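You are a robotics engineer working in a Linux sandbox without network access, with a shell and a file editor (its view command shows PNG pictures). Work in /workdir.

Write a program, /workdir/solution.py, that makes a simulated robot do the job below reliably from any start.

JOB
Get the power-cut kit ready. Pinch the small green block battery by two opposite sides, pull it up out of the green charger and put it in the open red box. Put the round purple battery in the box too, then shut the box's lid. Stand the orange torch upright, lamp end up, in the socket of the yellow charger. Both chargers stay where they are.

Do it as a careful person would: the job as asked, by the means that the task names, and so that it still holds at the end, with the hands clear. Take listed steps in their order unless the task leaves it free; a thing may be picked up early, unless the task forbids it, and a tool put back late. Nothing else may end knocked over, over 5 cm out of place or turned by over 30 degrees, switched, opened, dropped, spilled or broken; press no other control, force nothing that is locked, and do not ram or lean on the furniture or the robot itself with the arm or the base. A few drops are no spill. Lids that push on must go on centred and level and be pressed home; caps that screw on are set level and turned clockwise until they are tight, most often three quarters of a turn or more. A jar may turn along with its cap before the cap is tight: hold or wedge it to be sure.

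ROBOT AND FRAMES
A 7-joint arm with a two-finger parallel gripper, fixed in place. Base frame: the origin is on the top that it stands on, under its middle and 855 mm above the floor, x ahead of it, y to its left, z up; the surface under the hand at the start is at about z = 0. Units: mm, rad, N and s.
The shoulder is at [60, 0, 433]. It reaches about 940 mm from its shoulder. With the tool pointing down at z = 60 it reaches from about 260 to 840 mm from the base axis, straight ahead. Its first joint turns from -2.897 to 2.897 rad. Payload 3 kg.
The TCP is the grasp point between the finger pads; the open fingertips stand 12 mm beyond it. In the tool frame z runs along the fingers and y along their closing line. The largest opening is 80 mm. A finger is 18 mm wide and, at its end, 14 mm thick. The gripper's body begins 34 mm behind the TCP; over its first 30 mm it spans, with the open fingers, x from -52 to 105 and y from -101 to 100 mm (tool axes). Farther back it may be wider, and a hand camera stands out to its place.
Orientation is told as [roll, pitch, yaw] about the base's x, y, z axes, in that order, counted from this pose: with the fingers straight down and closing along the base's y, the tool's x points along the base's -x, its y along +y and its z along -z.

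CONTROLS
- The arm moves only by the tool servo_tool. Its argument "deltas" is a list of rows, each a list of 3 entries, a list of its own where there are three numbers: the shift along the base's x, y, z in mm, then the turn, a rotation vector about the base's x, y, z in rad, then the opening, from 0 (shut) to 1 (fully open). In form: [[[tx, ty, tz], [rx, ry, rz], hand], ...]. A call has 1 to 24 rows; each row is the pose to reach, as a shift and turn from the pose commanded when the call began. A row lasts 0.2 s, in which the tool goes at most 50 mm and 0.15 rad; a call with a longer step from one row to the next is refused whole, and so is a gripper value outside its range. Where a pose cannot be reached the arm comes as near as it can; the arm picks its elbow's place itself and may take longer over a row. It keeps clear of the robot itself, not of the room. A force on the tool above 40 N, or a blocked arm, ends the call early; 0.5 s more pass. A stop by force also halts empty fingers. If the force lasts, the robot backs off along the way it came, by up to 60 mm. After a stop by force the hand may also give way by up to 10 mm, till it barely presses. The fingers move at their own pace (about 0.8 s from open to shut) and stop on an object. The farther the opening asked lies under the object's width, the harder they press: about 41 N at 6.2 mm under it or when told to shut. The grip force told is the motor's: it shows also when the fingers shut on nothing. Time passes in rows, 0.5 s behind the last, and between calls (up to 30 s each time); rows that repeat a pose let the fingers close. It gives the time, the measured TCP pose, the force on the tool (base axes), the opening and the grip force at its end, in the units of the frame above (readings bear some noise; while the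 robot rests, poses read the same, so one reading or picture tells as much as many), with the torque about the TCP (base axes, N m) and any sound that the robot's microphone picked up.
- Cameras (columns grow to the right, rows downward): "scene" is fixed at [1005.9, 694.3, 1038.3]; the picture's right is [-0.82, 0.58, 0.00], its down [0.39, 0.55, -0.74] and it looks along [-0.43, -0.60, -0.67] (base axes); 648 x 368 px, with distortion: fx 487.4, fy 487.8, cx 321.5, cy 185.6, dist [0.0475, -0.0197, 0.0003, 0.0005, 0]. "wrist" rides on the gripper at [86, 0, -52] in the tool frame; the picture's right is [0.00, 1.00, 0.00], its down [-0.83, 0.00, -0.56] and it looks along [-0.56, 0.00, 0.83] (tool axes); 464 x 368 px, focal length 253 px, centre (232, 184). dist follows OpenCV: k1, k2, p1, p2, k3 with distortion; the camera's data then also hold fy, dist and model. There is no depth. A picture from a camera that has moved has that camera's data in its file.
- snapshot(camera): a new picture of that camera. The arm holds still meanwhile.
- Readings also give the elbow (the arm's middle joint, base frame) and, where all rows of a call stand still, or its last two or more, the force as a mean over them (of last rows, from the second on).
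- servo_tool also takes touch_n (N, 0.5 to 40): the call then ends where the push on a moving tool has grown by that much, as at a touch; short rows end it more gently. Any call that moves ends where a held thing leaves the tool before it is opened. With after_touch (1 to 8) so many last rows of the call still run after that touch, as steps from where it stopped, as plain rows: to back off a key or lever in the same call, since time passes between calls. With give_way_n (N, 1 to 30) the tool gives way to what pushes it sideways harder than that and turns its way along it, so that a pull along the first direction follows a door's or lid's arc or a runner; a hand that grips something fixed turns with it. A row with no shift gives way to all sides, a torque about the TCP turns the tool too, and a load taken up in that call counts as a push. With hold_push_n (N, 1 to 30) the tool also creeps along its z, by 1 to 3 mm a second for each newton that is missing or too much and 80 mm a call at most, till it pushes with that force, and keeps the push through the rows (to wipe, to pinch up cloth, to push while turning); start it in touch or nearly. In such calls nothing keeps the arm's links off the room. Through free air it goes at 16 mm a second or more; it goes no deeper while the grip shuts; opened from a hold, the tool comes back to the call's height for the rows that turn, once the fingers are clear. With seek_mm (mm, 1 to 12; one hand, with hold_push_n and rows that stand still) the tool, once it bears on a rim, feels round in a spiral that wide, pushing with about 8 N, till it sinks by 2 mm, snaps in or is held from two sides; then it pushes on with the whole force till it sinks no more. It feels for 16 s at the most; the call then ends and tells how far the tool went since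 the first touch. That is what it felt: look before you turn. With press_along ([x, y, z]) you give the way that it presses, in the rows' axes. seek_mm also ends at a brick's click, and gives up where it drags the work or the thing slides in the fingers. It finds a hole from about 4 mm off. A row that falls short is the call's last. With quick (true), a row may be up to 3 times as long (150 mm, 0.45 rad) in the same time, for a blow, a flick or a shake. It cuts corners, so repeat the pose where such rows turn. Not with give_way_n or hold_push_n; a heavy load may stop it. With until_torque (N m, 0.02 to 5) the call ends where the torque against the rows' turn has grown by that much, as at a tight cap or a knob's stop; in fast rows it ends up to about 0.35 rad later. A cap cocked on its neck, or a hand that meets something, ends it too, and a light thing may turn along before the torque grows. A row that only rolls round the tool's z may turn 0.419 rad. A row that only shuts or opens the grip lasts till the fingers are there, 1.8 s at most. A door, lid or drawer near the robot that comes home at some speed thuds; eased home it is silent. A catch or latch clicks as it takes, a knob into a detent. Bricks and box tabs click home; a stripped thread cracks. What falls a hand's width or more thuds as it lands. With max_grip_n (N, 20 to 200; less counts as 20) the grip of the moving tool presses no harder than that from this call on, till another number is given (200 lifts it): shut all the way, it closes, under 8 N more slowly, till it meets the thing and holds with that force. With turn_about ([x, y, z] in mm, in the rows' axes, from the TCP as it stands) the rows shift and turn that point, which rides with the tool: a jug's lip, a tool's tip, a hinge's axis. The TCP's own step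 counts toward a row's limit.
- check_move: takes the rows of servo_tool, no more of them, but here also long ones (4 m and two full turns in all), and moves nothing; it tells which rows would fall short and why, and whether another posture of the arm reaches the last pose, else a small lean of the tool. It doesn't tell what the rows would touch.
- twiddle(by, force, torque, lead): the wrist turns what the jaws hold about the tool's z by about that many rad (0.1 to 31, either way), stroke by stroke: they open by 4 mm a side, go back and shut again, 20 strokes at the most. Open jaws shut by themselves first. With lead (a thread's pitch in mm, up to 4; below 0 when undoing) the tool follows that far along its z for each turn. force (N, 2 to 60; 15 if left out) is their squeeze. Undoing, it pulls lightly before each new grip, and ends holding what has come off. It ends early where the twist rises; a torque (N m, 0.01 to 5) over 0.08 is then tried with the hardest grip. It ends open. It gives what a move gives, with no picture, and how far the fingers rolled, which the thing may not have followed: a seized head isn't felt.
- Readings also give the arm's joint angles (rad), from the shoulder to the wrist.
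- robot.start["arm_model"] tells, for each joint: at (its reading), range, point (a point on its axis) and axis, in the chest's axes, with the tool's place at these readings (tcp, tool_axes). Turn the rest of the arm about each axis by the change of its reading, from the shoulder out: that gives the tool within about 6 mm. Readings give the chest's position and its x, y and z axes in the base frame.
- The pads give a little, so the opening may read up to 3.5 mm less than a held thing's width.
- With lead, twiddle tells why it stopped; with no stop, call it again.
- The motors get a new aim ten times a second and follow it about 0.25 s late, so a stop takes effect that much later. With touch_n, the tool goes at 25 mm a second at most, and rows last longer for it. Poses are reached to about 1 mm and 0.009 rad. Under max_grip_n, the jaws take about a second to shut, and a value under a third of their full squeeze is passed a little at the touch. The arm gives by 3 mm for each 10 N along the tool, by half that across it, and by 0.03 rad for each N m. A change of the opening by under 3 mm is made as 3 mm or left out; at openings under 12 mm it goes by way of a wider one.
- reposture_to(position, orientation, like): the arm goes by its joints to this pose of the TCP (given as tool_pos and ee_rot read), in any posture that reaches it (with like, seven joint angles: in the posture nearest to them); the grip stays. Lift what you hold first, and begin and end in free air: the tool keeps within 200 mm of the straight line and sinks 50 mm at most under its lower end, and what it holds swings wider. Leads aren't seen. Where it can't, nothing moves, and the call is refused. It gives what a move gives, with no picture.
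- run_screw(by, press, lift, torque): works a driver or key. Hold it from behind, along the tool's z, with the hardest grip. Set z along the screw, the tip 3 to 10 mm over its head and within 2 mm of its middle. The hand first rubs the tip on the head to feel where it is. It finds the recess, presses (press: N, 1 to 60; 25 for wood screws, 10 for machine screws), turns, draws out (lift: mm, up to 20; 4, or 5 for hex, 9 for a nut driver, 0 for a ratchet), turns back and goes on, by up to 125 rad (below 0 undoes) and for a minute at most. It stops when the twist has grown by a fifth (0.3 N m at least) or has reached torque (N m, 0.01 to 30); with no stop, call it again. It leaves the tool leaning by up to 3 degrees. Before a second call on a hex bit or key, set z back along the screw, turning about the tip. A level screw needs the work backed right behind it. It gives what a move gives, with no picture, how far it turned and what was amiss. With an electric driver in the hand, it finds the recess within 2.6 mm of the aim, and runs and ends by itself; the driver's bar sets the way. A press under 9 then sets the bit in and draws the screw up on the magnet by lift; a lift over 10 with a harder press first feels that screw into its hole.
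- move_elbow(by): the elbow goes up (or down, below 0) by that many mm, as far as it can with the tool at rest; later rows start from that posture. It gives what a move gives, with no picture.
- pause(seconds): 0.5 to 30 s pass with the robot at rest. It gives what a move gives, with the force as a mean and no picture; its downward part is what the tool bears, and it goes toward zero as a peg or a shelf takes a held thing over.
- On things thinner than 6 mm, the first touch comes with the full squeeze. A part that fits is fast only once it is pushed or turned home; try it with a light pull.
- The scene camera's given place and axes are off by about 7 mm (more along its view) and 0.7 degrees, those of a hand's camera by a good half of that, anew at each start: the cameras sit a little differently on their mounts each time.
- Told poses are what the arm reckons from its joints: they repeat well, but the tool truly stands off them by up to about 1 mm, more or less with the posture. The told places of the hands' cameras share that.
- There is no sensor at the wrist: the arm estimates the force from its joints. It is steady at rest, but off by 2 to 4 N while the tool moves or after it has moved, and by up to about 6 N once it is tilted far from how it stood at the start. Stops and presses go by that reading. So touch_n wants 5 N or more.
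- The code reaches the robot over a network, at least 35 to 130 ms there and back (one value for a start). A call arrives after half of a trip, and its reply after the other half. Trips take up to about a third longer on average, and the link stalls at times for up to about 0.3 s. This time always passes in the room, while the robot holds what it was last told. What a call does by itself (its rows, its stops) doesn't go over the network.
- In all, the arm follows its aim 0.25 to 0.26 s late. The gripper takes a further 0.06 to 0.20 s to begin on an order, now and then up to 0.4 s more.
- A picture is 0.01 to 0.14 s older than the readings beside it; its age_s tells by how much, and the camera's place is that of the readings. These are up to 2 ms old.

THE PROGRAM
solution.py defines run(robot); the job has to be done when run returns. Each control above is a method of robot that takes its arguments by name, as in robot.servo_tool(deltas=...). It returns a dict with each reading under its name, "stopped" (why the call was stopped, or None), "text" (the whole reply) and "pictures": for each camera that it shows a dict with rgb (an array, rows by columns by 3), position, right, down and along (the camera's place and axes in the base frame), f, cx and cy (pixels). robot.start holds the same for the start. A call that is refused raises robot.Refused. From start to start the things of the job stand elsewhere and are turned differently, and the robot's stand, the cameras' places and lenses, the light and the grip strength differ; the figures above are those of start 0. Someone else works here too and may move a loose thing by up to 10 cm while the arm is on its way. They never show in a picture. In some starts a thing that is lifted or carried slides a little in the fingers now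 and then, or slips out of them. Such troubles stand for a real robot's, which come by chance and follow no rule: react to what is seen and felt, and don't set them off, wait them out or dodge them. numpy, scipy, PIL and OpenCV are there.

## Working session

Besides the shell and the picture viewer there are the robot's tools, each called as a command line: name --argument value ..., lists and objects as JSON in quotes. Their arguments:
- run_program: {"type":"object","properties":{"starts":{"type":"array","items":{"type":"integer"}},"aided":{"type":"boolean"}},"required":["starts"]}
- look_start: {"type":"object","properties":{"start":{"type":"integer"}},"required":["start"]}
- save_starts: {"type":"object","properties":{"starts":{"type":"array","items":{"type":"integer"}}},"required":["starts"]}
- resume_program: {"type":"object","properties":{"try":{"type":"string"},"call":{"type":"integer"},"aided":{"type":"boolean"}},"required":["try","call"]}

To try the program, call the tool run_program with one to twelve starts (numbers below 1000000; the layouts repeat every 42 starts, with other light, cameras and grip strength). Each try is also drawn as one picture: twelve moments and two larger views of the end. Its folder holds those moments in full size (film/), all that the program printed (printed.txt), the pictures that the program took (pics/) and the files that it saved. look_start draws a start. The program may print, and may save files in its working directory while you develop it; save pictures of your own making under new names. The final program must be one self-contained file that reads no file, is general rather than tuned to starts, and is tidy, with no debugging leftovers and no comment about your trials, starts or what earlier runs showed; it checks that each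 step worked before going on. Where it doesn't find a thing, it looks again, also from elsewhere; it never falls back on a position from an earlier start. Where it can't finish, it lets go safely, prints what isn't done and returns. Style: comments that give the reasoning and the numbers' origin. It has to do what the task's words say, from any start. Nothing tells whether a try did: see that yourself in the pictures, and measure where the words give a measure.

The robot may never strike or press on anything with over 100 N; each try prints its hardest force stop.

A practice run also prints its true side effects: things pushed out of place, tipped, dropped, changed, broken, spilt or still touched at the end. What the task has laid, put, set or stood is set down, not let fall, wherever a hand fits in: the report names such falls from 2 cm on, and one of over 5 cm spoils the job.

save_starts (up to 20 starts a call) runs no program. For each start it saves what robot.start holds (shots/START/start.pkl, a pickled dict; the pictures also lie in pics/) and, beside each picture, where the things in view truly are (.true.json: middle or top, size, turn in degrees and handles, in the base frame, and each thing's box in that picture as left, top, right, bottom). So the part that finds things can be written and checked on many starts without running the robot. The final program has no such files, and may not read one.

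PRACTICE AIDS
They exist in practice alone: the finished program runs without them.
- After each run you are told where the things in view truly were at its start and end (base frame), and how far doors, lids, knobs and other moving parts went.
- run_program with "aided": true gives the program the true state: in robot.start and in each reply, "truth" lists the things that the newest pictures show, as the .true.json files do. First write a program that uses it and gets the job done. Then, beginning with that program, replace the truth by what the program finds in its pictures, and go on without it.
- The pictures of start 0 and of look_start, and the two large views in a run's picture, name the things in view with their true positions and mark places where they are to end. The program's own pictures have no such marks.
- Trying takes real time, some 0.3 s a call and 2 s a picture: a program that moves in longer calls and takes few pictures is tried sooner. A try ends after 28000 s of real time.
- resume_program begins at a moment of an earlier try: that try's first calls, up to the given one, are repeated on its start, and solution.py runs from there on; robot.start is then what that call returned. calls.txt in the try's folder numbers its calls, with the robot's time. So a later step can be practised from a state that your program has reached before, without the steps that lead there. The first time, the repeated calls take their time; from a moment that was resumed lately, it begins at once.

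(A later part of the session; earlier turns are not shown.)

run_program --starts '[1033,1034,1035,1036,1037,1038,1039,1040,1041,1042]'

```text
start 1033: the program ran to its end; ended at 186 s after 112 calls; force stops 1, the hardest at 40 N; side effects: none; picture: runs/030_start1033/film.png
truly, at the start (base frame, mm): charged spare battery middle [550.0, -220.0, 38.0], turned 180.0 degrees; lunch box middle [489.0, 81.0, 22.0], turned -8.0 degrees; torch battery middle [652.0, -23.0, 16.0], turned -64.0 degrees; second lunch box lid middle [504.0, 192.0, 110.0], turned to 105.0 degrees (shut 0.0, open 105.0); orange torch middle [825.0, -78.0, 86.0], turned 27.0 degrees; torch charger cradle top [790.0, -220.0, 13.0], turned 180.0 degrees
truly, at the end (base frame, mm): lunch box middle [490.0, 82.0, 22.0], turned -8.0 degrees; second lunch box lid middle [490.0, 79.0, 67.0], turned to -0.0 degrees (shut 0.0, open 105.0); orange torch middle [790.0, -220.0, 99.0], turned 42.0 degrees; torch charger cradle top [790.0, -220.0, 13.0], turned -180.0 degrees; spares cabinet bulbs drawer middle [519.0, -293.0, 375.0], slid to 0.0 (shut 0.0, open 120.0); spares cabinet tape drawer middle [406.0, -293.0, 375.0], slid to 0.0 (shut 0.0, open 120.0); spares cabinet plugs drawer middle [519.0, -293.0, 443.0], slid to 0.0 (shut 0.0, open 120.0); battery charger middle [550.0, -203.0, 17.0], turned 180.0 degrees; spares cabinet washers drawer middle [293.0, -293.0, 375.0], slid to 0.0 (shut 0.0, open 120.0); spares cabinet found keys drawer middle [293.0, -293.0, 443.0], slid to 0.0 (shut 0.0, open 120.0)
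truly, parts that move: second lunch box lid turns from 0 (shut) to 105 (open) degrees: 105 at the start, -0 to 105 on the way, -0 at the end; spares cabinet bulbs drawer slides from 0 (shut) to 120 (open) mm: 0 at the start, 0 to 0 on the way, 0 at the end; spares cabinet tape drawer slides from 0 (shut) to 120 (open) mm: 0 at the start, 0 to 0 on the way, 0 at the end; spares cabinet plugs drawer slides from 0 (shut) to 120 (open) mm: 0 at the start, 0 to 0 on the way, 0 at the end; spares cabinet hooks drawer slides from 0 (shut) to 120 (open) mm: 0 at the start, 0 to 0 on the way, 0 at the end; spares cabinet washers drawer slides from 0 (shut) to 120 (open) mm: 0 at the start, 0 to 0 on the way, 0 at the end; spares cabinet found keys drawer slides from 0 (shut) to 120 (open) mm: 0 at the start, 0 to 0 on the way, 0 at the end
Done.

start 1034: the program ran to its end; ended at 261 s after 153 calls; force stops 1, the hardest at 40 N; side effects: none; picture: runs/030_start1034/film.png
truly, at the start (base frame, mm): charged spare battery middle [600.0, -170.0, 38.0], turned -180.0 degrees; lunch box middle [492.0, 100.0, 22.0], turned -83.0 degrees; torch battery middle [819.0, -36.0, 16.0], turned -88.0 degrees; second lunch box lid middle [603.0, 114.0, 110.0], turned to 105.0 degrees (shut 0.0, open 105.0); orange torch middle [899.0, -23.0, 86.0], turned 24.0 degrees; torch charger cradle top [840.0, -170.0, 13.0], turned -180.0 degrees; spares cabinet bulbs drawer middle [570.0, -243.0, 375.0], slid to 0.0 (shut 0.0, open 120.0); spares cabinet plugs drawer middle [570.0, -243.0, 443.0], slid to 0.0 (shut 0.0, open 120.0); spares cabinet tape drawer middle [457.0, -243.0, 375.0], slid to 0.0 (shut 0.0, open 120.0); spares cabinet hooks drawer middle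 [457.0, -243.0, 443.0], slid to 0.0 (shut 0.0, open 120.0); battery charger middle [600.0, -153.0, 17.0], turned -180.0 degrees; torch charger middle [840.0, -153.0, 17.0], turned -180.0 degrees; torch charger plug middle [760.0, -338.0, 125.0], turned -180.0 degrees; spares cabinet washers drawer middle [344.0, -243.0, 375.0], slid to 0.0 (shut 0.0, open 120.0); battery charger plug middle [520.0, -338.0, 125.0], turned -180.0 degrees; torch charger cord middle [787.0, -285.0, 22.0]
truly, at the end (base frame, mm): lunch box middle [492.0, 100.0, 22.0], turned -83.0 degrees; second lunch box lid middle [489.0, 100.0, 67.0], turned to -0.0 degrees (shut 0.0, open 105.0); orange torch middle [840.0, -172.0, 99.0], turned -66.0 degrees; spares cabinet bulbs drawer middle [570.0, -243.0, 375.0], slid to 0.0 (shut 0.0, open 120.0); spares cabinet tape drawer middle [457.0, -243.0, 375.0], slid to 0.0 (shut 0.0, open 120.0); spares cabinet plugs drawer middle [570.0, -243.0, 443.0], slid to 0.0 (shut 0.0, open 120.0); spares cabinet hooks drawer middle [457.0, -243.0, 443.0], slid to 0.0 (shut 0.0, open 120.0); battery charger middle [600.0, -153.0, 17.0], turned 180.0 degrees; spares cabinet washers drawer middle [344.0, -243.0, 375.0], slid to 0.0 (shut 0.0, open 120.0); spares cabinet found keys drawer middle [344.0, -243.0, 443.0], slid to 0.0 (shut 0.0, open 120.0); battery charger plug middle [520.0, -338.0, 125.0], turned -180.0 degrees; spares cabinet odd bits drawer middle [231.0, -243.0, 375.0], slid to 0.0 (shut 0.0, open 120.0); battery charger cord middle [548.0, -282.0, 22.0]
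truly, parts that move: second lunch box lid turns from 0 (shut) to 105 (open) degrees: 105 at the start, -0 to 105 on the way, -0 at the end; spares cabinet bulbs drawer slides from 0 (shut) to 120 (open) mm: 0 at the start, 0 to 0 on the way, 0 at the end; spares cabinet plugs drawer slides from 0 (shut) to 120 (open) mm: 0 at the start, 0 to 0 on the way, 0 at the end; spares cabinet tape drawer slides from 0 (shut) to 120 (open) mm: 0 at the start, 0 to 0 on the way, 0 at the end; spares cabinet hooks drawer slides from 0 (shut) to 120 (open) mm: 0 at the start, 0 to 0 on the way, 0 at the end; spares cabinet washers drawer slides from 0 (shut) to 120 (open) mm: 0 at the start, 0 to 0 on the way, 0 at the end; spares cabinet found keys drawer slides from 0 (shut) to 120 (open) mm: 0 at the start, 0 to 0 on the way, 0 at the end; spares cabinet odd bits drawer slides from 0 (shut) to 120 (open) mm: 0 at the start, 0 to 0 on the way, 0 at the end
the round battery in the box: the arm finds no free way
the round battery in the box: the cell lies elsewhere than planned
Done.

start 1035: the program ran to its end; ended at 187 s after 116 calls; force stops 1, the hardest at 40 N; side effects: none; picture: runs/030_start1035/film.png
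truly, at the start (base frame, mm): charged spare battery middle [500.0, -170.0, 38.0], turned 180.0 degrees; lunch box middle [443.0, 118.0, 22.0], turned 90.0 degrees; torch battery middle [640.0, -52.0, 16.0], turned 114.0 degrees; second lunch box lid middle [331.0, 119.0, 110.0], turned to 105.0 degrees (shut 0.0, open 105.0); orange torch middle [807.0, -5.0, 86.0], turned -152.0 degrees; torch charger cradle top [740.0, -170.0, 13.0], turned 180.0 degrees
truly, at the end (base frame, mm): lunch box middle [444.0, 117.0, 22.0], turned 90.0 degrees; second lunch box lid middle [447.0, 117.0, 67.0], turned to -0.0 degrees (shut 0.0, open 105.0); orange torch middle [741.0, -169.0, 99.0], turned -122.0 degrees; torch charger cradle top [740.0, -170.0, 13.0], turned 180.0 degrees; spares cabinet bulbs drawer middle [469.0, -243.0, 375.0], slid to 0.0 (shut 0.0, open 120.0); spares cabinet tape drawer middle [356.0, -243.0, 375.0], slid to 0.0 (shut 0.0, open 120.0); spares cabinet plugs drawer middle [469.0, -243.0, 443.0], slid to 0.0 (shut 0.0, open 120.0); battery charger middle [499.0, -153.0, 17.0], turned 180.0 degrees; spares cabinet hooks drawer middle [356.0, -243.0, 443.0], slid to 0.0 (shut 0.0, open 120.0); spares cabinet glides drawer middle [469.0, -243.0, 511.0], slid to 0.0 (shut 0.0, open 120.0); spares cabinet knobs drawer middle [356.0, -243.0, 511.0], slid to -0.0 (shut 0.0, open 120.0); battery charger plug middle [420.0, -338.0, 125.0], turned 180.0 degrees
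truly, parts that move: second lunch box lid turns from 0 (shut) to 105 (open) degrees: 105 at the start, -0 to 105 on the way, -0 at the end; spares cabinet bulbs drawer slides from 0 (shut) to 120 (open) mm: 0 at the start, 0 to 0 on the way, 0 at the end; spares cabinet tape drawer slides from 0 (shut) to 120 (open) mm: 0 at the start, 0 to 0 on the way, 0 at the end; spares cabinet plugs drawer slides from 0 (shut) to 120 (open) mm: 0 at the start, 0 to 0 on the way, 0 at the end; spares cabinet hooks drawer slides from 0 (shut) to 120 (open) mm: 0 at the start, 0 to 0 on the way, 0 at the end; spares cabinet glides drawer slides from 0 (shut) to 120 (open) mm: 0 at the start, 0 to 0 on the way, 0 at the end; spares cabinet washers drawer slides from 0 (shut) to 120 (open) mm: 0 at the start, 0 to 0 on the way, 0 at the end; spares cabinet knobs drawer slides from 0 (shut) to 120 (open) mm: -0 at the start, -0 to -0 on the way, -0 at the end
Done.

start 1036: the program ran to its end; ended at 214 s after 125 calls; force stops 0; side effects: none; picture: runs/030_start1036/film.png
truly, at the start (base frame, mm): charged spare battery middle [600.0, -220.0, 38.0], turned -180.0 degrees; lunch box middle [453.0, 3.0, 22.0], turned -74.0 degrees; torch battery middle [637.0, -114.0, 16.0], turned -97.0 degrees; second lunch box lid middle [561.0, 33.0, 110.0], turned to 105.0 degrees (shut 0.0, open 105.0); orange torch middle [808.0, 111.0, 86.0], turned 158.0 degrees; torch charger cradle top [840.0, -220.0, 13.0], turned -180.0 degrees; spares cabinet bulbs drawer middle [570.0, -293.0, 375.0], slid to 0.0 (shut 0.0, open 120.0); spares cabinet plugs drawer middle [570.0, -293.0, 443.0], slid to 0.0 (shut 0.0, open 120.0); spares cabinet glides drawer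 middle [570.0, -293.0, 511.0], slid to 0.0 (shut 0.0, open 120.0); spares cabinet tape drawer middle [457.0, -293.0, 375.0], slid to 0.0 (shut 0.0, open 120.0); spares cabinet hooks drawer middle [457.0, -293.0, 443.0], slid to 0.0 (shut 0.0, open 120.0); spares cabinet pen cells drawer middle [570.0, -293.0, 579.0], slid to 0.0 (shut 0.0, open 120.0); battery charger middle [600.0, -203.0, 17.0], turned -180.0 degrees; spares cabinet knobs drawer middle [457.0, -293.0, 511.0], slid to -0.0 (shut 0.0, open 120.0); torch charger middle [840.0, -203.0, 17.0], turned -180.0 degrees; torch charger plug middle [760.0, -388.0, 125.0], turned -180.0 degrees
truly, at the end (base frame, mm): lunch box middle [454.0, 3.0, 22.0], turned -74.0 degrees; second lunch box lid middle [451.0, 2.0, 67.0], turned to -0.0 degrees (shut 0.0, open 105.0); orange torch middle [840.0, -220.0, 99.0], turned -142.0 degrees; torch charger cradle top [840.0, -220.0, 13.0], turned -180.0 degrees; spares cabinet tape drawer middle [457.0, -293.0, 375.0], slid to 0.0 (shut 0.0, open 120.0); spares cabinet hooks drawer middle [457.0, -293.0, 443.0], slid to 0.0 (shut 0.0, open 120.0); spares cabinet washers drawer middle [344.0, -293.0, 375.0], slid to 0.0 (shut 0.0, open 120.0); spares cabinet plugs drawer middle [570.0, -293.0, 443.0], slid to 0.0 (shut 0.0, open 120.0); battery charger middle [600.0, -203.0, 17.0], turned -180.0 degrees; spares cabinet found keys drawer middle [344.0, -293.0, 443.0], slid to 0.0 (shut 0.0, open 120.0); spares cabinet knobs drawer middle [457.0, -293.0, 511.0], slid to -0.0 (shut 0.0, open 120.0); spares cabinet glides drawer middle [570.0, -293.0, 511.0], slid to 0.0 (shut 0.0, open 120.0); spares cabinet valve caps drawer middle [344.0, -293.0, 511.0], slid to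 0.0 (shut 0.0, open 120.0); spares cabinet odd bits drawer middle [231.0, -293.0, 375.0], slid to 0.0 (shut 0.0, open 120.0); spares cabinet torch cells drawer middle [457.0, -293.0, 579.0], slid to 0.0 (shut 0.0, open 120.0); spares cabinet to mend drawer middle [231.0, -293.0, 443.0], slid to 0.0 (shut 0.0, open 120.0)
truly, parts that move: second lunch box lid turns from 0 (shut) to 105 (open) degrees: 105 at the start, -0 to 105 on the way, -0 at the end; spares cabinet bulbs drawer slides from 0 (shut) to 120 (open) mm: 0 at the start, 0 to 0 on the way, 0 at the end; spares cabinet plugs drawer slides from 0 (shut) to 120 (open) mm: 0 at the start, 0 to 0 on the way, 0 at the end; spares cabinet glides drawer slides from 0 (shut) to 120 (open) mm: 0 at the start, 0 to 0 on the way, 0 at the end; spares cabinet tape drawer slides from 0 (shut) to 120 (open) mm: 0 at the start, 0 to 0 on the way, 0 at the end; spares cabinet hooks drawer slides from 0 (shut) to 120 (open) mm: 0 at the start, 0 to 0 on the way, 0 at the end; spares cabinet pen cells drawer slides from 0 (shut) to 120 (open) mm: 0 at the start, 0 to 0 on the way, 0 at the end; spares cabinet knobs drawer slides from 0 (shut) to 120 (open) mm: -0 at the start, -0 to -0 on the way, -0 at the end
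Done.

start 1037: the program ran to its end; ended at 308 s after 172 calls; force stops 1, the hardest at 40 N; side effects: none; picture: runs/030_start1037/film.png
truly, at the start (base frame, mm): charged spare battery middle [550.0, -170.0, 38.0], turned 180.0 degrees; lunch box middle [413.0, 110.0, 22.0], turned -44.0 degrees; torch battery middle [702.0, 38.0, 16.0], turned 55.0 degrees; second lunch box lid middle [491.0, 190.0, 110.0], turned to 105.0 degrees (shut 0.0, open 105.0); orange torch middle [682.0, -130.0, 86.0], turned -107.0 degrees; torch charger cradle top [790.0, -170.0, 13.0], turned 180.0 degrees; spares cabinet bulbs drawer middle [519.0, -243.0, 375.0], slid to 0.0 (shut 0.0, open 120.0); spares cabinet tape drawer middle [406.0, -243.0, 375.0], slid to 0.0 (shut 0.0, open 120.0); spares cabinet plugs drawer middle [519.0, -243.0, 443.0], slid to 0.0 (shut 0.0, open 120.0); spares cabinet glides drawer middle [519.0, -243.0, 511.0], slid to 0.0 (shut 0.0, open 120.0); spares cabinet washers drawer middle [293.0, -243.0, 375.0], slid to 0.0 (shut 0.0, open 120.0); spares cabinet knobs drawer middle [406.0, -243.0, 511.0], slid to -0.0 (shut 0.0, open 120.0); spares cabinet found keys drawer middle [293.0, -243.0, 443.0], slid to 0.0 (shut 0.0, open 120.0); spares cabinet pen cells drawer middle [519.0, -243.0, 579.0], slid to 0.0 (shut 0.0, open 120.0); battery charger middle [550.0, -153.0, 17.0], turned 180.0 degrees; spares cabinet torch cells drawer middle [406.0, -243.0, 579.0], slid to 0.0 (shut 0.0, open 120.0)
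truly, at the end (base frame, mm): lunch box middle [414.0, 111.0, 22.0], turned -44.0 degrees; second lunch box lid middle [412.0, 109.0, 67.0], turned to -0.0 degrees (shut 0.0, open 105.0); orange torch middle [789.0, -170.0, 99.0], turned -167.0 degrees; torch charger cradle top [790.0, -170.0, 13.0], turned 180.0 degrees; spares cabinet tape drawer middle [406.0, -243.0, 375.0], slid to 0.0 (shut 0.0, open 120.0); spares cabinet hooks drawer middle [406.0, -243.0, 443.0], slid to 0.0 (shut 0.0, open 120.0); spares cabinet washers drawer middle [293.0, -243.0, 375.0], slid to 0.0 (shut 0.0, open 120.0); battery charger middle [550.0, -153.0, 17.0], turned -180.0 degrees; spares cabinet found keys drawer middle [293.0, -243.0, 443.0], slid to 0.0 (shut 0.0, open 120.0); spares cabinet knobs drawer middle [406.0, -243.0, 511.0], slid to -0.0 (shut 0.0, open 120.0); spares cabinet glides drawer middle [519.0, -243.0, 511.0], slid to 0.0 (shut 0.0, open 120.0); spares cabinet valve caps drawer middle [293.0, -243.0, 511.0], slid to 0.0 (shut 0.0, open 120.0); spares cabinet odd bits drawer middle [180.0, -243.0, 375.0], slid to 0.0 (shut 0.0, open 120.0); spares cabinet torch cells drawer middle [406.0, -243.0, 579.0], slid to 0.0 (shut 0.0, open 120.0); spares cabinet pen cells drawer middle [519.0, -243.0, 579.0], slid to 0.0 (shut 0.0, open 120.0)
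truly, parts that move: second lunch box lid turns from 0 (shut) to 105 (open) degrees: 105 at the start, -0 to 105 on the way, -0 at the end; spares cabinet bulbs drawer slides from 0 (shut) to 120 (open) mm: 0 at the start, 0 to 0 on the way, 0 at the end; spares cabinet tape drawer slides from 0 (shut) to 120 (open) mm: 0 at the start, 0 to 0 on the way, 0 at the end; spares cabinet plugs drawer slides from 0 (shut) to 120 (open) mm: 0 at the start, 0 to 0 on the way, 0 at the end; spares cabinet glides drawer slides from 0 (shut) to 120 (open) mm: 0 at the start, 0 to 0 on the way, 0 at the end; spares cabinet washers drawer slides from 0 (shut) to 120 (open) mm: 0 at the start, 0 to 0 on the way, 0 at the end; spares cabinet knobs drawer slides from 0 (shut) to 120 (open) mm: -0 at the start, -0 to -0 on the way, -0 at the end; spares cabinet found keys drawer slides from 0 (shut) to 120 (open) mm: 0 at the start, 0 to 0 on the way, 0 at the end
the block battery in the box: the arm finds no free way
the round battery in the box: the cell has slipped out of the fingers
the round battery in the box: the cell has slipped out of the fingers
Done.

start 1038: the program ran to its end; ended at 262 s after 134 calls; force stops 0; side effects: none; picture: runs/030_start1038/film.png
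truly, at the start (base frame, mm): charged spare battery middle [550.0, -220.0, 38.0], turned -180.0 degrees; lunch box middle [423.0, 9.0, 22.0], turned -102.0 degrees; torch battery middle [654.0, -127.0, 16.0], turned 31.0 degrees; second lunch box lid middle [532.0, -14.0, 110.0], turned to 105.0 degrees (shut 0.0, open 105.0); orange torch middle [668.0, 120.0, 86.0], turned 80.0 degrees; torch charger cradle top [790.0, -220.0, 13.0], turned -180.0 degrees; spares cabinet bulbs drawer middle [520.0, -293.0, 375.0], slid to 0.0 (shut 0.0, open 120.0); spares cabinet plugs drawer middle [520.0, -293.0, 443.0], slid to 0.0 (shut 0.0, open 120.0); spares cabinet glides drawer middle [520.0, -293.0, 511.0], slid to 0.0 (shut 0.0, open 120.0); spares cabinet tape drawer middle [407.0, -293.0, 375.0], slid to 0.0 (shut 0.0, open 120.0); torch charger middle [790.0, -203.0, 17.0], turned -180.0 degrees; spares cabinet hooks drawer middle [407.0, -293.0, 443.0], slid to 0.0 (shut 0.0, open 120.0); battery charger middle [550.0, -203.0, 17.0], turned -180.0 degrees; torch charger plug middle [710.0, -388.0, 125.0], turned -180.0 degrees; torch charger cord middle [737.0, -335.0, 22.0]; battery charger plug middle [470.0, -388.0, 125.0], turned -180.0 degrees
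truly, at the end (base frame, mm): lunch box middle [423.0, 9.0, 22.0], turned -102.0 degrees; second lunch box lid middle [420.0, 10.0, 67.0], turned to -0.0 degrees (shut 0.0, open 105.0); orange torch middle [791.0, -219.0, 99.0], turned 21.0 degrees; torch charger cradle top [790.0, -220.0, 13.0], turned -180.0 degrees; spares cabinet bulbs drawer middle [520.0, -293.0, 375.0], slid to 0.0 (shut 0.0, open 120.0); spares cabinet tape drawer middle [407.0, -293.0, 375.0], slid to 0.0 (shut 0.0, open 120.0); spares cabinet plugs drawer middle [520.0, -293.0, 443.0], slid to 0.0 (shut 0.0, open 120.0); spares cabinet hooks drawer middle [407.0, -293.0, 443.0], slid to 0.0 (shut 0.0, open 120.0); spares cabinet washers drawer middle [294.0, -293.0, 375.0], slid to 0.0 (shut 0.0, open 120.0); battery charger middle [550.0, -203.0, 17.0], turned -180.0 degrees; spares cabinet glides drawer middle [520.0, -293.0, 511.0], slid to 0.0 (shut 0.0, open 120.0); spares cabinet found keys drawer middle [294.0, -293.0, 443.0], slid to 0.0 (shut 0.0, open 120.0); battery charger plug middle [470.0, -388.0, 125.0], turned -180.0 degrees; spares cabinet odd bits drawer middle [181.0, -293.0, 375.0], slid to 0.0 (shut 0.0, open 120.0); battery charger cord middle [498.0, -332.0, 22.0]
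truly, parts that move: second lunch box lid turns from 0 (shut) to 105 (open) degrees: 105 at the start, -0 to 105 on the way, -0 at the end; spares cabinet bulbs drawer slides from 0 (shut) to 120 (open) mm: 0 at the start, 0 to 0 on the way, 0 at the end; spares cabinet plugs drawer slides from 0 (shut) to 120 (open) mm: 0 at the start, 0 to 0 on the way, 0 at the end; spares cabinet glides drawer slides from 0 (shut) to 120 (open) mm: 0 at the start, 0 to 0 on the way, 0 at the end; spares cabinet tape drawer slides from 0 (shut) to 120 (open) mm: 0 at the start, 0 to 0 on the way, 0 at the end; spares cabinet hooks drawer slides from 0 (shut) to 120 (open) mm: 0 at the start, 0 to 0 on the way, 0 at the end; spares cabinet washers drawer slides from 0 (shut) to 120 (open) mm: 0 at the start, 0 to 0 on the way, 0 at the end; spares cabinet found keys drawer slides from 0 (shut) to 120 (open) mm: 0 at the start, 0 to 0 on the way, 0 at the end
the round battery in the box: the cell lies elsewhere than planned
Done.

start 1039: the program ran to its end; ended at 528 s after 384 calls; force stops 0; side effects: none; picture: runs/030_start1039/film.png
truly, at the start (base frame, mm): charged spare battery middle [600.0, -220.0, 38.0], turned 180.0 degrees; lunch box middle [533.0, 22.0, 22.0], turned -131.0 degrees; torch battery middle [704.0, -137.0, 16.0], turned -9.0 degrees; second lunch box lid middle [618.0, -51.0, 110.0], turned to 105.0 degrees (shut 0.0, open 105.0); orange torch middle [827.0, -48.0, 86.0], turned 114.0 degrees; torch charger cradle top [840.0, -220.0, 13.0], turned 180.0 degrees; spares cabinet tape drawer middle [456.0, -293.0, 375.0], slid to 0.0 (shut 0.0, open 120.0); spares cabinet hooks drawer middle [456.0, -293.0, 443.0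], slid to 0.0 (shut 0.0, open 120.0); spares cabinet washers drawer middle [343.0, -293.0, 375.0], slid to 0.0 (shut 0.0, open 120.0); spares cabinet found keys drawer middle [343.0, -293.0, 443.0], slid to 0.0 (shut 0.0, open 120.0); spares cabinet knobs drawer middle [456.0, -293.0, 511.0], slid to -0.0 (shut 0.0, open 120.0); spares cabinet bulbs drawer middle [569.0, -293.0, 375.0], slid to 0.0 (shut 0.0, open 120.0); spares cabinet plugs drawer middle [569.0, -293.0, 443.0], slid to 0.0 (shut 0.0, open 120.0)
truly, at the end (base frame, mm): charged spare battery middle [600.0, -220.0, 38.0], turned 180.0 degrees; lunch box middle [533.0, 22.0, 22.0], turned -131.0 degrees; torch battery middle [704.0, -137.0, 16.0], turned -9.0 degrees; second lunch box lid middle [618.0, -51.0, 110.0], turned to 105.0 degrees (shut 0.0, open 105.0); orange torch middle [827.0, -48.0, 86.0], turned 114.0 degrees; torch charger cradle top [840.0, -220.0, 13.0], turned 180.0 degrees; spares cabinet bulbs drawer middle [569.0, -293.0, 375.0], slid to 0.0 (shut 0.0, open 120.0); spares cabinet tape drawer middle [456.0, -293.0, 375.0], slid to 0.0 (shut 0.0, open 120.0); spares cabinet plugs drawer middle [569.0, -293.0, 443.0], slid to 0.0 (shut 0.0, open 120.0); spares cabinet hooks drawer middle [456.0, -293.0, 443.0], slid to 0.0 (shut 0.0, open 120.0); spares cabinet glides drawer middle [569.0, -293.0, 511.0], slid to 0.0 (shut 0.0, open 120.0); spares cabinet knobs drawer middle [456.0, -293.0, 511.0], slid to -0.0 (shut 0.0, open 120.0); spares cabinet washers drawer middle [343.0, -293.0, 375.0], slid to 0.0 (shut 0.0, open 120.0); battery charger middle [600.0, -203.0, 17.0], turned 180.0 degrees; spares cabinet odd bits drawer middle [230.0, -293.0, 375.0], slid to 0.0 (shut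 0.0, open 120.0)
truly, parts that move: second lunch box lid turns from 0 (shut) to 105 (open) degrees: 105 at the start, 105 to 105 on the way, 105 at the end; spares cabinet tape drawer slides from 0 (shut) to 120 (open) mm: 0 at the start, 0 to 0 on the way, 0 at the end; spares cabinet hooks drawer slides from 0 (shut) to 120 (open) mm: 0 at the start, 0 to 0 on the way, 0 at the end; spares cabinet washers drawer slides from 0 (shut) to 120 (open) mm: 0 at the start, 0 to 0 on the way, 0 at the end; spares cabinet found keys drawer slides from 0 (shut) to 120 (open) mm: 0 at the start, 0 to 0 on the way, 0 at the end; spares cabinet knobs drawer slides from 0 (shut) to 120 (open) mm: -0 at the start, -0 to -0 on the way, -0 at the end; spares cabinet bulbs drawer slides from 0 (shut) to 120 (open) mm: 0 at the start, 0 to 0 on the way, 0 at the end; spares cabinet plugs drawer slides from 0 (shut) to 120 (open) mm: 0 at the start, 0 to 0 on the way, 0 at the end
finding the chargers: neither charger is to be seen
finding the chargers: neither charger is to be seen
finding the chargers: neither charger is to be seen
finding the chargers: neither charger is to be seen
finding the chargers: neither charger is to be seen
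finding the chargers: neither charger is to be seen
finding the chargers: neither charger is to be seen
finding the chargers: neither charger is to be seen
finding the chargers: neither charger is to be seen
finding the chargers: neither charger is to be seen
finding the chargers: neither charger is to be seen
finding the chargers: neither charger is to be seen
finding the chargers: neither charger is to be seen
finding the chargers: neither charger is to be seen
finding the chargers: neither charger is to be seen
finding the chargers: neither charger is to be seen
finding the chargers: neither charger is to be seen
finding the chargers: neither charger is to be seen
finding the chargers: neither charger is to be seen
finding the chargers: neither charger is to be seen
finding the chargers: neither charger is to be seen
finding the chargers: neither charger is to be seen
finding the chargers: neither charger is to be seen
finding the chargers: neither charger is to be seen
Not done: finding the chargers, finding the other things, the block battery in the box, the round battery in the box, the lid shut, the torch in its charger, the hand clear

start 1040: the program ran to its end; ended at 221 s after 125 calls; force stops 1, the hardest at 40 N; side effects: none; picture: runs/030_start1040/film.png
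truly, at the start (base frame, mm): charged spare battery middle [500.0, -220.0, 38.0], turned 180.0 degrees; lunch box middle [352.0, 47.0, 22.0], turned -78.0 degrees; torch battery middle [588.0, -125.0, 16.0], turned -178.0 degrees; second lunch box lid middle [461.0, 70.0, 110.0], turned to 105.0 degrees (shut 0.0, open 105.0); orange torch middle [697.0, 65.0, 86.0], turned 59.0 degrees; torch charger cradle top [740.0, -220.0, 13.0], turned 180.0 degrees
truly, at the end (base frame, mm): lunch box middle [352.0, 47.0, 22.0], turned -78.0 degrees; second lunch box lid middle [350.0, 46.0, 67.0], turned to -0.0 degrees (shut 0.0, open 105.0); orange torch middle [742.0, -220.0, 99.0], turned 14.0 degrees; torch charger cradle top [740.0, -220.0, 13.0], turned -180.0 degrees; spares cabinet tape drawer middle [356.0, -293.0, 375.0], slid to 0.0 (shut 0.0, open 120.0); spares cabinet bulbs drawer middle [469.0, -293.0, 375.0], slid to 0.0 (shut 0.0, open 120.0); spares cabinet hooks drawer middle [356.0, -293.0, 443.0], slid to 0.0 (shut 0.0, open 120.0); spares cabinet plugs drawer middle [469.0, -293.0, 443.0], slid to 0.0 (shut 0.0, open 120.0); battery charger middle [501.0, -203.0, 17.0], turned -180.0 degrees; spares cabinet found keys drawer middle [243.0, -293.0, 443.0], slid to 0.0 (shut 0.0, open 120.0); spares cabinet glides drawer middle [469.0, -293.0, 511.0], slid to 0.0 (shut 0.0, open 120.0); battery charger plug middle [420.0, -388.0, 125.0], turned 180.0 degrees; battery charger cord middle [448.0, -332.0, 22.0]
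truly, parts that move: second lunch box lid turns from 0 (shut) to 105 (open) degrees: 105 at the start, -0 to 105 on the way, -0 at the end; spares cabinet bulbs drawer slides from 0 (shut) to 120 (open) mm: 0 at the start, 0 to 0 on the way, 0 at the end; spares cabinet tape drawer slides from 0 (shut) to 120 (open) mm: 0 at the start, 0 to 0 on the way, 0 at the end; spares cabinet plugs drawer slides from 0 (shut) to 120 (open) mm: 0 at the start, 0 to 0 on the way, 0 at the end; spares cabinet hooks drawer slides from 0 (shut) to 120 (open) mm: 0 at the start, 0 to 0 on the way, 0 at the end; spares cabinet glides drawer slides from 0 (shut) to 120 (open) mm: 0 at the start, 0 to 0 on the way, 0 at the end; spares cabinet washers drawer slides from 0 (shut) to 120 (open) mm: 0 at the start, 0 to 0 on the way, 0 at the end; spares cabinet found keys drawer slides from 0 (shut) to 120 (open) mm: 0 at the start, 0 to 0 on the way, 0 at the end
Done.

start 1041: the program ran to its end; ended at 257 s after 142 calls; force stops 1, the hardest at 40 N; side effects: none; picture: runs/030_start1041/film.png
truly, at the start (base frame, mm): charged spare battery middle [500.0, -220.0, 38.0], turned -180.0 degrees; lunch box middle [434.0, 40.0, 22.0], turned -134.0 degrees; torch battery middle [721.0, -112.0, 16.0], turned 123.0 degrees; second lunch box lid middle [514.0, -38.0, 110.0], turned to 105.0 degrees (shut 0.0, open 105.0); orange torch middle [634.0, -181.0, 86.0], turned -128.0 degrees; torch charger cradle top [740.0, -220.0, 13.0], turned -180.0 degrees; spares cabinet bulbs drawer middle [470.0, -293.0, 375.0], slid to 0.0 (shut 0.0, open 120.0); spares cabinet glides drawer middle [470.0, -293.0, 511.0], slid to 0.0 (shut 0.0, open 120.0); torch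 charger middle [740.0, -203.0, 17.0], turned -180.0 degrees; torch charger plug middle [660.0, -388.0, 125.0], turned -180.0 degrees; spares cabinet pen cells drawer middle [470.0, -293.0, 579.0], slid to 0.0 (shut 0.0, open 120.0); spares cabinet tape drawer middle [357.0, -293.0, 375.0], slid to 0.0 (shut 0.0, open 120.0); battery charger middle [500.0, -203.0, 17.0], turned -180.0 degrees; spares cabinet hooks drawer middle [357.0, -293.0, 443.0], slid to 0.0 (shut 0.0, open 120.0); torch charger cord middle [687.0, -335.0, 22.0]; spares cabinet knobs drawer middle [357.0, -293.0, 511.0], slid to -0.0 (shut 0.0, open 120.0)
truly, at the end (base frame, mm): lunch box middle [435.0, 39.0, 22.0], turned -134.0 degrees; second lunch box lid middle [433.0, 41.0, 67.0], turned to -0.0 degrees (shut 0.0, open 105.0); orange torch middle [741.0, -219.0, 99.0], turned 157.0 degrees; torch charger cradle top [740.0, -220.0, 13.0], turned -180.0 degrees; spares cabinet bulbs drawer middle [470.0, -293.0, 375.0], slid to 0.0 (shut 0.0, open 120.0); battery charger middle [500.0, -203.0, 17.0], turned -180.0 degrees; spares cabinet tape drawer middle [357.0, -293.0, 375.0], slid to 0.0 (shut 0.0, open 120.0); spares cabinet plugs drawer middle [470.0, -293.0, 443.0], slid to 0.0 (shut 0.0, open 120.0); spares cabinet hooks drawer middle [357.0, -293.0, 443.0], slid to 0.0 (shut 0.0, open 120.0); spares cabinet glides drawer middle [470.0, -293.0, 511.0], slid to 0.0 (shut 0.0, open 120.0); spares cabinet washers drawer middle [244.0, -293.0, 375.0], slid to 0.0 (shut 0.0, open 120.0); spares cabinet knobs drawer middle [357.0, -293.0, 511.0], slid to -0.0 (shut 0.0, open 120.0); spares cabinet found keys drawer middle [244.0, -293.0, 443.0], slid to 0.0 (shut 0.0, open 120.0)
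truly, parts that move: second lunch box lid turns from 0 (shut) to 105 (open) degrees: 105 at the start, -0 to 105 on the way, -0 at the end; spares cabinet bulbs drawer slides from 0 (shut) to 120 (open) mm: 0 at the start, 0 to 0 on the way, 0 at the end; spares cabinet glides drawer slides from 0 (shut) to 120 (open) mm: 0 at the start, 0 to 0 on the way, 0 at the end; spares cabinet pen cells drawer slides from 0 (shut) to 120 (open) mm: 0 at the start, 0 to 0 on the way, 0 at the end; spares cabinet tape drawer slides from 0 (shut) to 120 (open) mm: 0 at the start, 0 to 0 on the way, 0 at the end; spares cabinet hooks drawer slides from 0 (shut) to 120 (open) mm: 0 at the start, 0 to 0 on the way, 0 at the end; spares cabinet knobs drawer slides from 0 (shut) to 120 (open) mm: -0 at the start, -0 to -0 on the way, -0 at the end; spares cabinet plugs drawer slides from 0 (shut) to 120 (open) mm: 0 at the start, 0 to 0 on the way, 0 at the end
the block battery in the box: the arm finds no free way
Done.

start 1042: the program ran to its end; ended at 202 s after 121 calls; force stops 0; side effects: none; picture: runs/030_start1042/film.png
truly, at the start (base frame, mm): charged spare battery middle [550.0, -220.0, 38.0], turned 180.0 degrees; lunch box middle [469.0, -5.0, 22.0], turned -25.0 degrees; torch battery middle [768.0, -88.0, 16.0], turned -64.0 degrees; second lunch box lid middle [516.0, 96.0, 110.0], turned to 105.0 degrees (shut 0.0, open 105.0); orange torch middle [826.0, 71.0, 86.0], turned 58.0 degrees; torch charger cradle top [790.0, -220.0, 13.0], turned 180.0 degrees; spares cabinet bulbs drawer middle [519.0, -293.0, 375.0], slid to 0.0 (shut 0.0, open 120.0); spares cabinet tape drawer middle [406.0, -293.0, 375.0], slid to 0.0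 (shut 0.0, open 120.0); spares cabinet plugs drawer middle [519.0, -293.0, 443.0], slid to 0.0 (shut 0.0, open 120.0); spares cabinet washers drawer middle [293.0, -293.0, 375.0], slid to 0.0 (shut 0.0, open 120.0); spares cabinet glides drawer middle [519.0, -293.0, 511.0], slid to 0.0 (shut 0.0, open 120.0); spares cabinet knobs drawer middle [406.0, -293.0, 511.0], slid to -0.0 (shut 0.0, open 120.0); spares cabinet valve caps drawer middle [293.0, -293.0, 511.0], slid to 0.0 (shut 0.0, open 120.0); spares cabinet pen cells drawer middle [519.0, -293.0, 579.0], slid to 0.0 (shut 0.0, open 120.0); spares cabinet torch cells drawer middle [406.0, -293.0, 579.0], slid to 0.0 (shut 0.0, open 120.0); battery charger middle [550.0, -203.0, 17.0], turned 180.0 degrees
truly, at the end (base frame, mm): lunch box middle [469.0, -5.0, 22.0], turned -25.0 degrees; second lunch box lid middle [468.0, -8.0, 67.0], turned to -0.0 degrees (shut 0.0, open 105.0); orange torch middle [790.0, -220.0, 99.0], turned 14.0 degrees; torch charger cradle top [790.0, -220.0, 13.0], turned 180.0 degrees; spares cabinet bulbs drawer middle [519.0, -293.0, 375.0], slid to 0.0 (shut 0.0, open 120.0); spares cabinet tape drawer middle [406.0, -293.0, 375.0], slid to 0.0 (shut 0.0, open 120.0); spares cabinet plugs drawer middle [519.0, -293.0, 443.0], slid to 0.0 (shut 0.0, open 120.0); battery charger middle [549.0, -203.0, 17.0], turned 180.0 degrees; spares cabinet hooks drawer middle [406.0, -293.0, 443.0], slid to 0.0 (shut 0.0, open 120.0); spares cabinet glides drawer middle [519.0, -293.0, 511.0], slid to 0.0 (shut 0.0, open 120.0); spares cabinet washers drawer middle [293.0, -293.0, 375.0], slid to 0.0 (shut 0.0, open 120.0); spares cabinet knobs drawer middle [406.0, -293.0, 511.0],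 slid to -0.0 (shut 0.0, open 120.0); spares cabinet found keys drawer middle [293.0, -293.0, 443.0], slid to 0.0 (shut 0.0, open 120.0); spares cabinet pen cells drawer middle [519.0, -293.0, 579.0], slid to 0.0 (shut 0.0, open 120.0); spares cabinet valve caps drawer middle [293.0, -293.0, 511.0], slid to 0.0 (shut 0.0, open 120.0); spares cabinet torch cells drawer middle [406.0, -293.0, 579.0], slid to 0.0 (shut 0.0, open 120.0)
truly, parts that move: second lunch box lid turns from 0 (shut) to 105 (open) degrees: 105 at the start, -0 to 105 on the way, -0 at the end; spares cabinet bulbs drawer slides from 0 (shut) to 120 (open) mm: 0 at the start, 0 to 0 on the way, 0 at the end; spares cabinet tape drawer slides from 0 (shut) to 120 (open) mm: 0 at the start, 0 to 0 on the way, 0 at the end; spares cabinet plugs drawer slides from 0 (shut) to 120 (open) mm: 0 at the start, 0 to 0 on the way, 0 at the end; spares cabinet washers drawer slides from 0 (shut) to 120 (open) mm: 0 at the start, 0 to 0 on the way, 0 at the end; spares cabinet glides drawer slides from 0 (shut) to 120 (open) mm: 0 at the start, 0 to 0 on the way, 0 at the end; spares cabinet knobs drawer slides from 0 (shut) to 120 (open) mm: -0 at the start, -0 to -0 on the way, -0 at the end; spares cabinet valve caps drawer slides from 0 (shut) to 120 (open) mm: 0 at the start, 0 to 0 on the way, 0 at the end
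Done.
```

```bash
cd /workdir; python - <<'EOF'
import cv2, glob, numpy as np
fs=sorted(glob.glob('/workdir/runs/030_start1039/pics/*.png'))
ims=[cv2.imread(f) for f in fs[:12]]
for f,im in zip(fs,ims): cv2.putText(im,f.split('/')[-1][:3],(5,20),0,0.7,(0,255,255),2)
cv2.imwrite('/tmp/a.png',np.vstack([np.hstack([ims[0],ims[1],ims[3]]),np.hstack([ims[2],ims[5],ims[7]]),np.hstack([ims[8],ims[9],ims[11]])]))
EOF
sed -n 1,33p src/p2_vision.py
```

```text
# ---------------------------------------------------------------------------------- pictures

def colour_masks(rgb):
    """Masks by hue (degrees), saturation and value. The wood has hue 24..30 and saturation under
    0.8. Orange and yellow both redden in shade, so the line between them goes with the value."""
    hsv = cv2.cvtColor(cv2.GaussianBlur(rgb.astype(np.float32) / 255, (0, 0), 0.7),
                       cv2.COLOR_RGB2HSV)
    hue, sat, val = (hsv[..., 0] + 120) % 360 - 120, hsv[..., 1], hsv[..., 2]
    below_yellow = hue < 14 + 17 * val
    masks = {
        "red": (hue > -9) & (hue < 9.5) & (sat > 0.42) & (val > 0.03),
        "orange": (hue > 8) & below_yellow & (sat > 0.79) & (val > 0.2)
                  & ((hue < 22) | (val > 0.6)),
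        "yellow": ~below_yellow & (hue < 58) & (val > 0.22)
                  & ((sat > 0.9) | ((hue > 35) & (sat > 0.6))),
        "purple": (hue > -85) & (hue < -9) & (sat > 0.28) & (val > 0.04),
        "green": (hue > 70) & (hue < 150) & (sat > 0.25) & (val > 0.035),
        "silver": (sat < 0.36) & (val > 0.12),
        "black": (sat < 0.36) | (val < 0.12),
        "wood": (hue > 19) & (hue < 36) & (sat > 0.45) & (sat < 0.79) & (val > 0.12),
    }
    # The torch's shaded foot reads as red: a warm patch that is mostly orange is all orange.
    warm = masks["red"] | masks["orange"]
    count, labels = cv2.connectedComponents(warm.astype(np.uint8))
    orange = np.bincount(labels[masks["orange"]], minlength=count) > np.bincount(labels.ravel()) / 2
    masks["orange"] |= orange[labels]
    masks["red"] &= ~orange[labels]
    speck = np.ones((3, 3), np.uint8)
    return {name: cv2.morphologyEx(mask.astype(np.uint8), cv2.MORPH_OPEN, speck)
            for name, mask in masks.items()}
```

View /tmp/a.png

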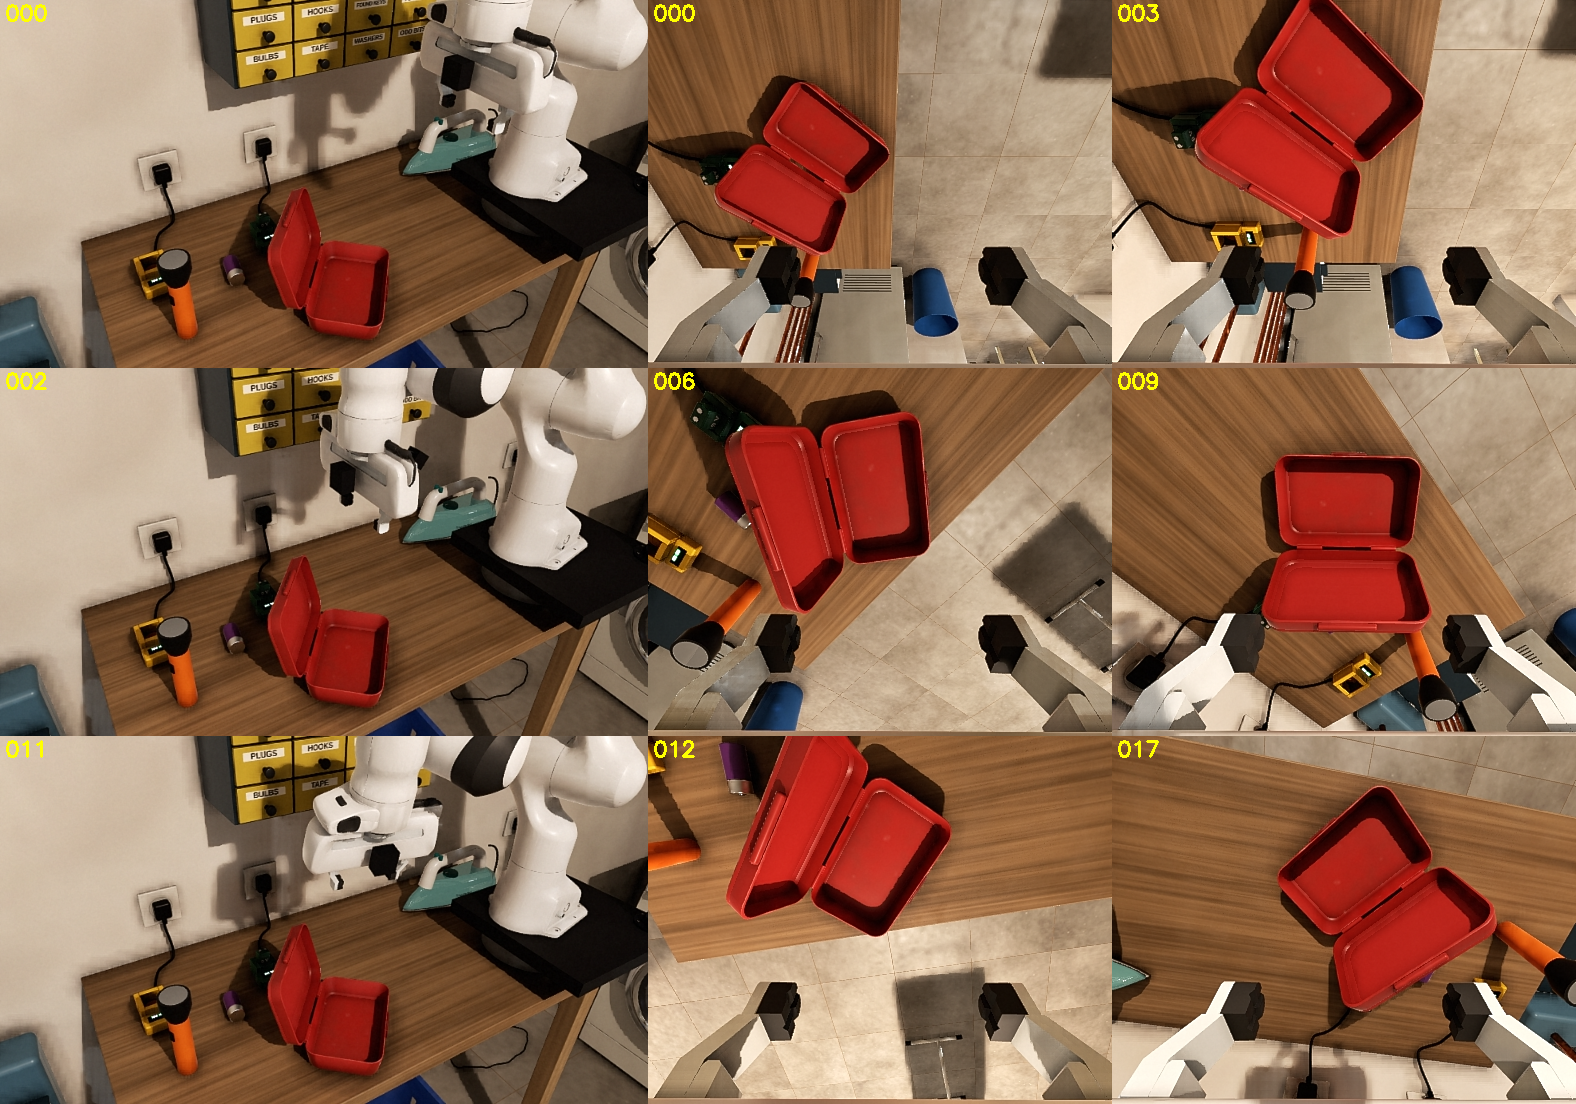

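```bash
cd /workdir; sed -n 74,104p src/p2_vision.py; sed -n 221,320p src/p2_vision.py; cat runs/030_start1039/pics/009_wrist.json | tr -d ' \n'; echo; cat dev/common.py | head -30
```

```text
        return ((pixels >= border) & (pixels < self.size - 1 - border)).all(-1)

    def blobs(self, colour, without=()):
        """The patches of a colour outside the parts `without`, largest first. A gap of a few
        pixels, as a highlight makes, does not split a patch."""
        gap = np.ones((5, 5), np.uint8)
        mask = self.masks[colour] & (1 - cv2.dilate(self.paint(without), gap))
        count, labels = cv2.connectedComponents(cv2.dilate(mask, gap))
        areas = np.bincount(labels[mask > 0], minlength=count)
        return [((labels == k) & (mask > 0)).astype(np.uint8)
                for k in np.argsort(-areas)[:25] if areas[k] >= 20]

    def outline(self, blob, most=160):
        """Points of a blob's outer edge, each moved along its normal to where the colour is half
        way from inside to outside, which is good to a fraction of a pixel."""
        blob = cv2.morphologyEx(blob, cv2.MORPH_CLOSE, np.ones((3, 3), np.uint8))
        edge = np.vstack(cv2.findContours(blob, cv2.RETR_EXTERNAL, cv2.CHAIN_APPROX_NONE)[0])[:, 0]
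        clear = cv2.erode(self.open, np.ones((7, 7), np.uint8))[edge[:, 1], edge[:, 0]] > 0
        edge = edge[self.shows(edge) & clear]
        edge = edge[::len(edge) // most + 1]
        soft = cv2.GaussianBlur(blob.astype(np.float32), (0, 0), 1.5)
        x, y = edge.T
        out = np.stack([soft[y, x - 1] - soft[y, x + 1], soft[y - 1, x] - soft[y + 1, x]], 1)
        out /= np.linalg.norm(out, axis=1, keepdims=True) + 1e-9
        across = edge[:, None] + out[:, None] * np.linspace(-2, 3, 11)[:, None]
        colours = np.stack([map_coordinates(self.rgb[..., k], [across[..., 1], across[..., 0]],
                                            float, order=1, mode="nearest") for k in range(3)], -1)
        step = colours[:, :1] - colours[:, -1:]
        inside = ((colours - colours[:, -1:]) * step).sum(-1) / ((step ** 2).sum(-1) + 1)
        return edge + out * (-2.25 + 0.5 * np.clip(inside, 0, 1).sum(1))[:, None]

def overlap(blob, silhouette):
    """Shares of the blob that the silhouette explains, and of the silhouette that it fills."""
    common = np.count_nonzero(blob & silhouette)
    return common / np.count_nonzero(blob), common / max(np.count_nonzero(silhouette), 1)


def judge(view, blob, edge, thing):
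    """How well a thing fits a blob, from 0 to 1, and the share of the thing that shows."""
    parts, covers, silhouette = thing.parts(), thing.covers(), view.silhouette(thing)
    explained, filled = overlap(blob, silhouette)[0], overlap(filled_in(blob), silhouette)[1]
    if explained < 0.8 or filled < 0.5 or len(edge) < 8:
        return 0.0, 0.0
    # An outline point counts as on the edge within 1.5 px, and 0.7 mm more for the shape's error.
    slack = 1.5 + view.span(0.7, thing)
    on_edge = np.mean(np.abs(view.misfit(edge, parts, covers)) < slack)
    score = explained * filled ** 0.5 * on_edge * (on_edge > 0.45)
    # Only the silver or black end tells which way a round thing lies.
    end = (view.paint(covers) & view.open) > silhouette
    if end.any():
        score *= 0.6 + 0.4 * min(1.0, 2 * view.masks[thing.shape.trim][end].mean())
        score *= np.clip(2.2 - 3 * (view.masks["wood"] | view.masks["red"])[end].mean(), 0, 1)
    whole = np.vstack(parts + covers)
    area = cv2.contourArea(view.hull(whole).astype(np.float32)) + 1
    return score, filled * min(np.count_nonzero(view.paint([whole]) & view.open) / area, 1.0)


def fit(view, blob, guess, floor_at):
    """(score, share that shows, thing) for a thing fitted to a blob from a guess."""
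    def misfit(values):
        thing = Thing(guess.stance, *values, floor)
        return view.misfit(edge, thing.parts(), thing.covers())

    edge, floor, values = view.outline(blob), None, [guess.x, guess.y, guess.yaw]
    for _ in range(2):
        if floor != floor_at(values[:2]):
            floor = floor_at(values[:2])
            values = settle(misfit, values, [20, 20, 0.4])
    thing = Thing(guess.stance, *values[:2], values[2] if guess.stance.turns else 0.0, floor)
    score, share = judge(view, blob, edge, thing)
    # The camera's own doubt, a pixel's size at the thing, and more for what is hidden or cut off.
    thing.doubt = view.doubt + 1 / view.span(1, thing) + 30 * max(0.0, 0.75 - share)
    return score, share, thing


def guesses(view, blob, stance, possible):
    """(overlap, thing) for each yaw of a stance, set so that its silhouette centres on the blob."""
    level = np.vstack(Thing(stance, 0, 0, 0).parts())[:, 2].mean()
    spot = view.on_level(np.argwhere(blob).mean(0)[::-1], level)
    if spot is None:
        return
    for yaw in np.arange(max(stance.turns, 1)) * 2 * PI / max(stance.turns, 1):
        if stance.shape is BLOCK:
            yaw /= 2  # half a turn leaves it the same
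        thing = Thing(stance, *spot[:2], yaw)
        if not possible(thing):
            continue
        for _ in range(2):
            moments = cv2.moments(view.silhouette(thing), True)
            if not 0.5 < moments["m00"] / np.count_nonzero(blob) < 4:
                return
            middle = np.array([moments["m10"], moments["m01"]]) / moments["m00"]
            drawn = view.on_level(middle, level)
            if drawn is None:
                return
            thing = Thing(stance, *(thing.place + spot - drawn)[:2], yaw)
        yield np.prod(overlap(blob, view.silhouette(thing))), thing


def find(view, stances, known, possible, floor_at, without=()):
    """The best fit in a picture of a thing in any of its stances at a possible place, or None.

    A glimpse confirms a thing at its known place, a new place takes half of it in view, and a new
    stance most of it. A blob that its known place accounts for is not taken for anything else."""
    usual = known.stance if known else stances[0]
    best, best_score = None, 0.0
    for blob in view.blobs(usual.shape.colour, without):
        if known and overlap(blob, view.silhouette(known))[0] > 0.5:
            score, share, thing = fit(view, blob, known, floor_at)
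            if score > 0.75 and share > (0.2 if known.doubt < LOST else 0.45):
                return thing
            if (1.1 * score > best_score and share > 0.2 and known.doubt < LOST
                    and np.linalg.norm(thing.place - known.place) < thing.doubt + known.doubt):
                best, best_score = thing, 1.1 * score
            around = grown(view.silhouette(known), view.span(known.doubt, known))
            if known.doubt < 15 and overlap(blob, around)[0] > 0.95:
                continue
        tries = [guess for stance in stances for guess in guesses(view, blob, stance, possible)]
        tries.sort(key=lambda guess: -guess[0] - 0.1 * (guess[1].stance is usual))
        for guess in [guess for match, guess in tries[:6] if match > 0.25]:
            score, share, thing = fit(view, blob, guess, floor_at)
            framed = view.shows(view.project(np.vstack(thing.parts() + thing.covers()))).mean()
            score *= share > 0.45 if thing.stance is usual else 0.9 * (min(share, framed) > 0.7)
            if score > best_score and possible(thing):
                best, best_score = thing, score
    return best
{"position":[466.3,73.4,408.9],"right":[0.641,0.7676,0.0036],"down":[0.7057,-0.5911,0.3906],"along":[0.302,-0.2479,-0.9205],"f":253.0,"cx":232.0,"cy":184.0,"age_s":0.045}
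import pickle, json, numpy as np, cv2, glob, os
def load(s):
    d=pickle.load(open(f'/workdir/shots/{s}/start.pkl','rb'))
    t={}
    for c in ('scene','wrist'):
        for th in json.load(open(f'/workdir/shots/{s}/pics/000_{c}.true.json'))['things']:
            t.setdefault(th['name'],th)
    return d,t
```

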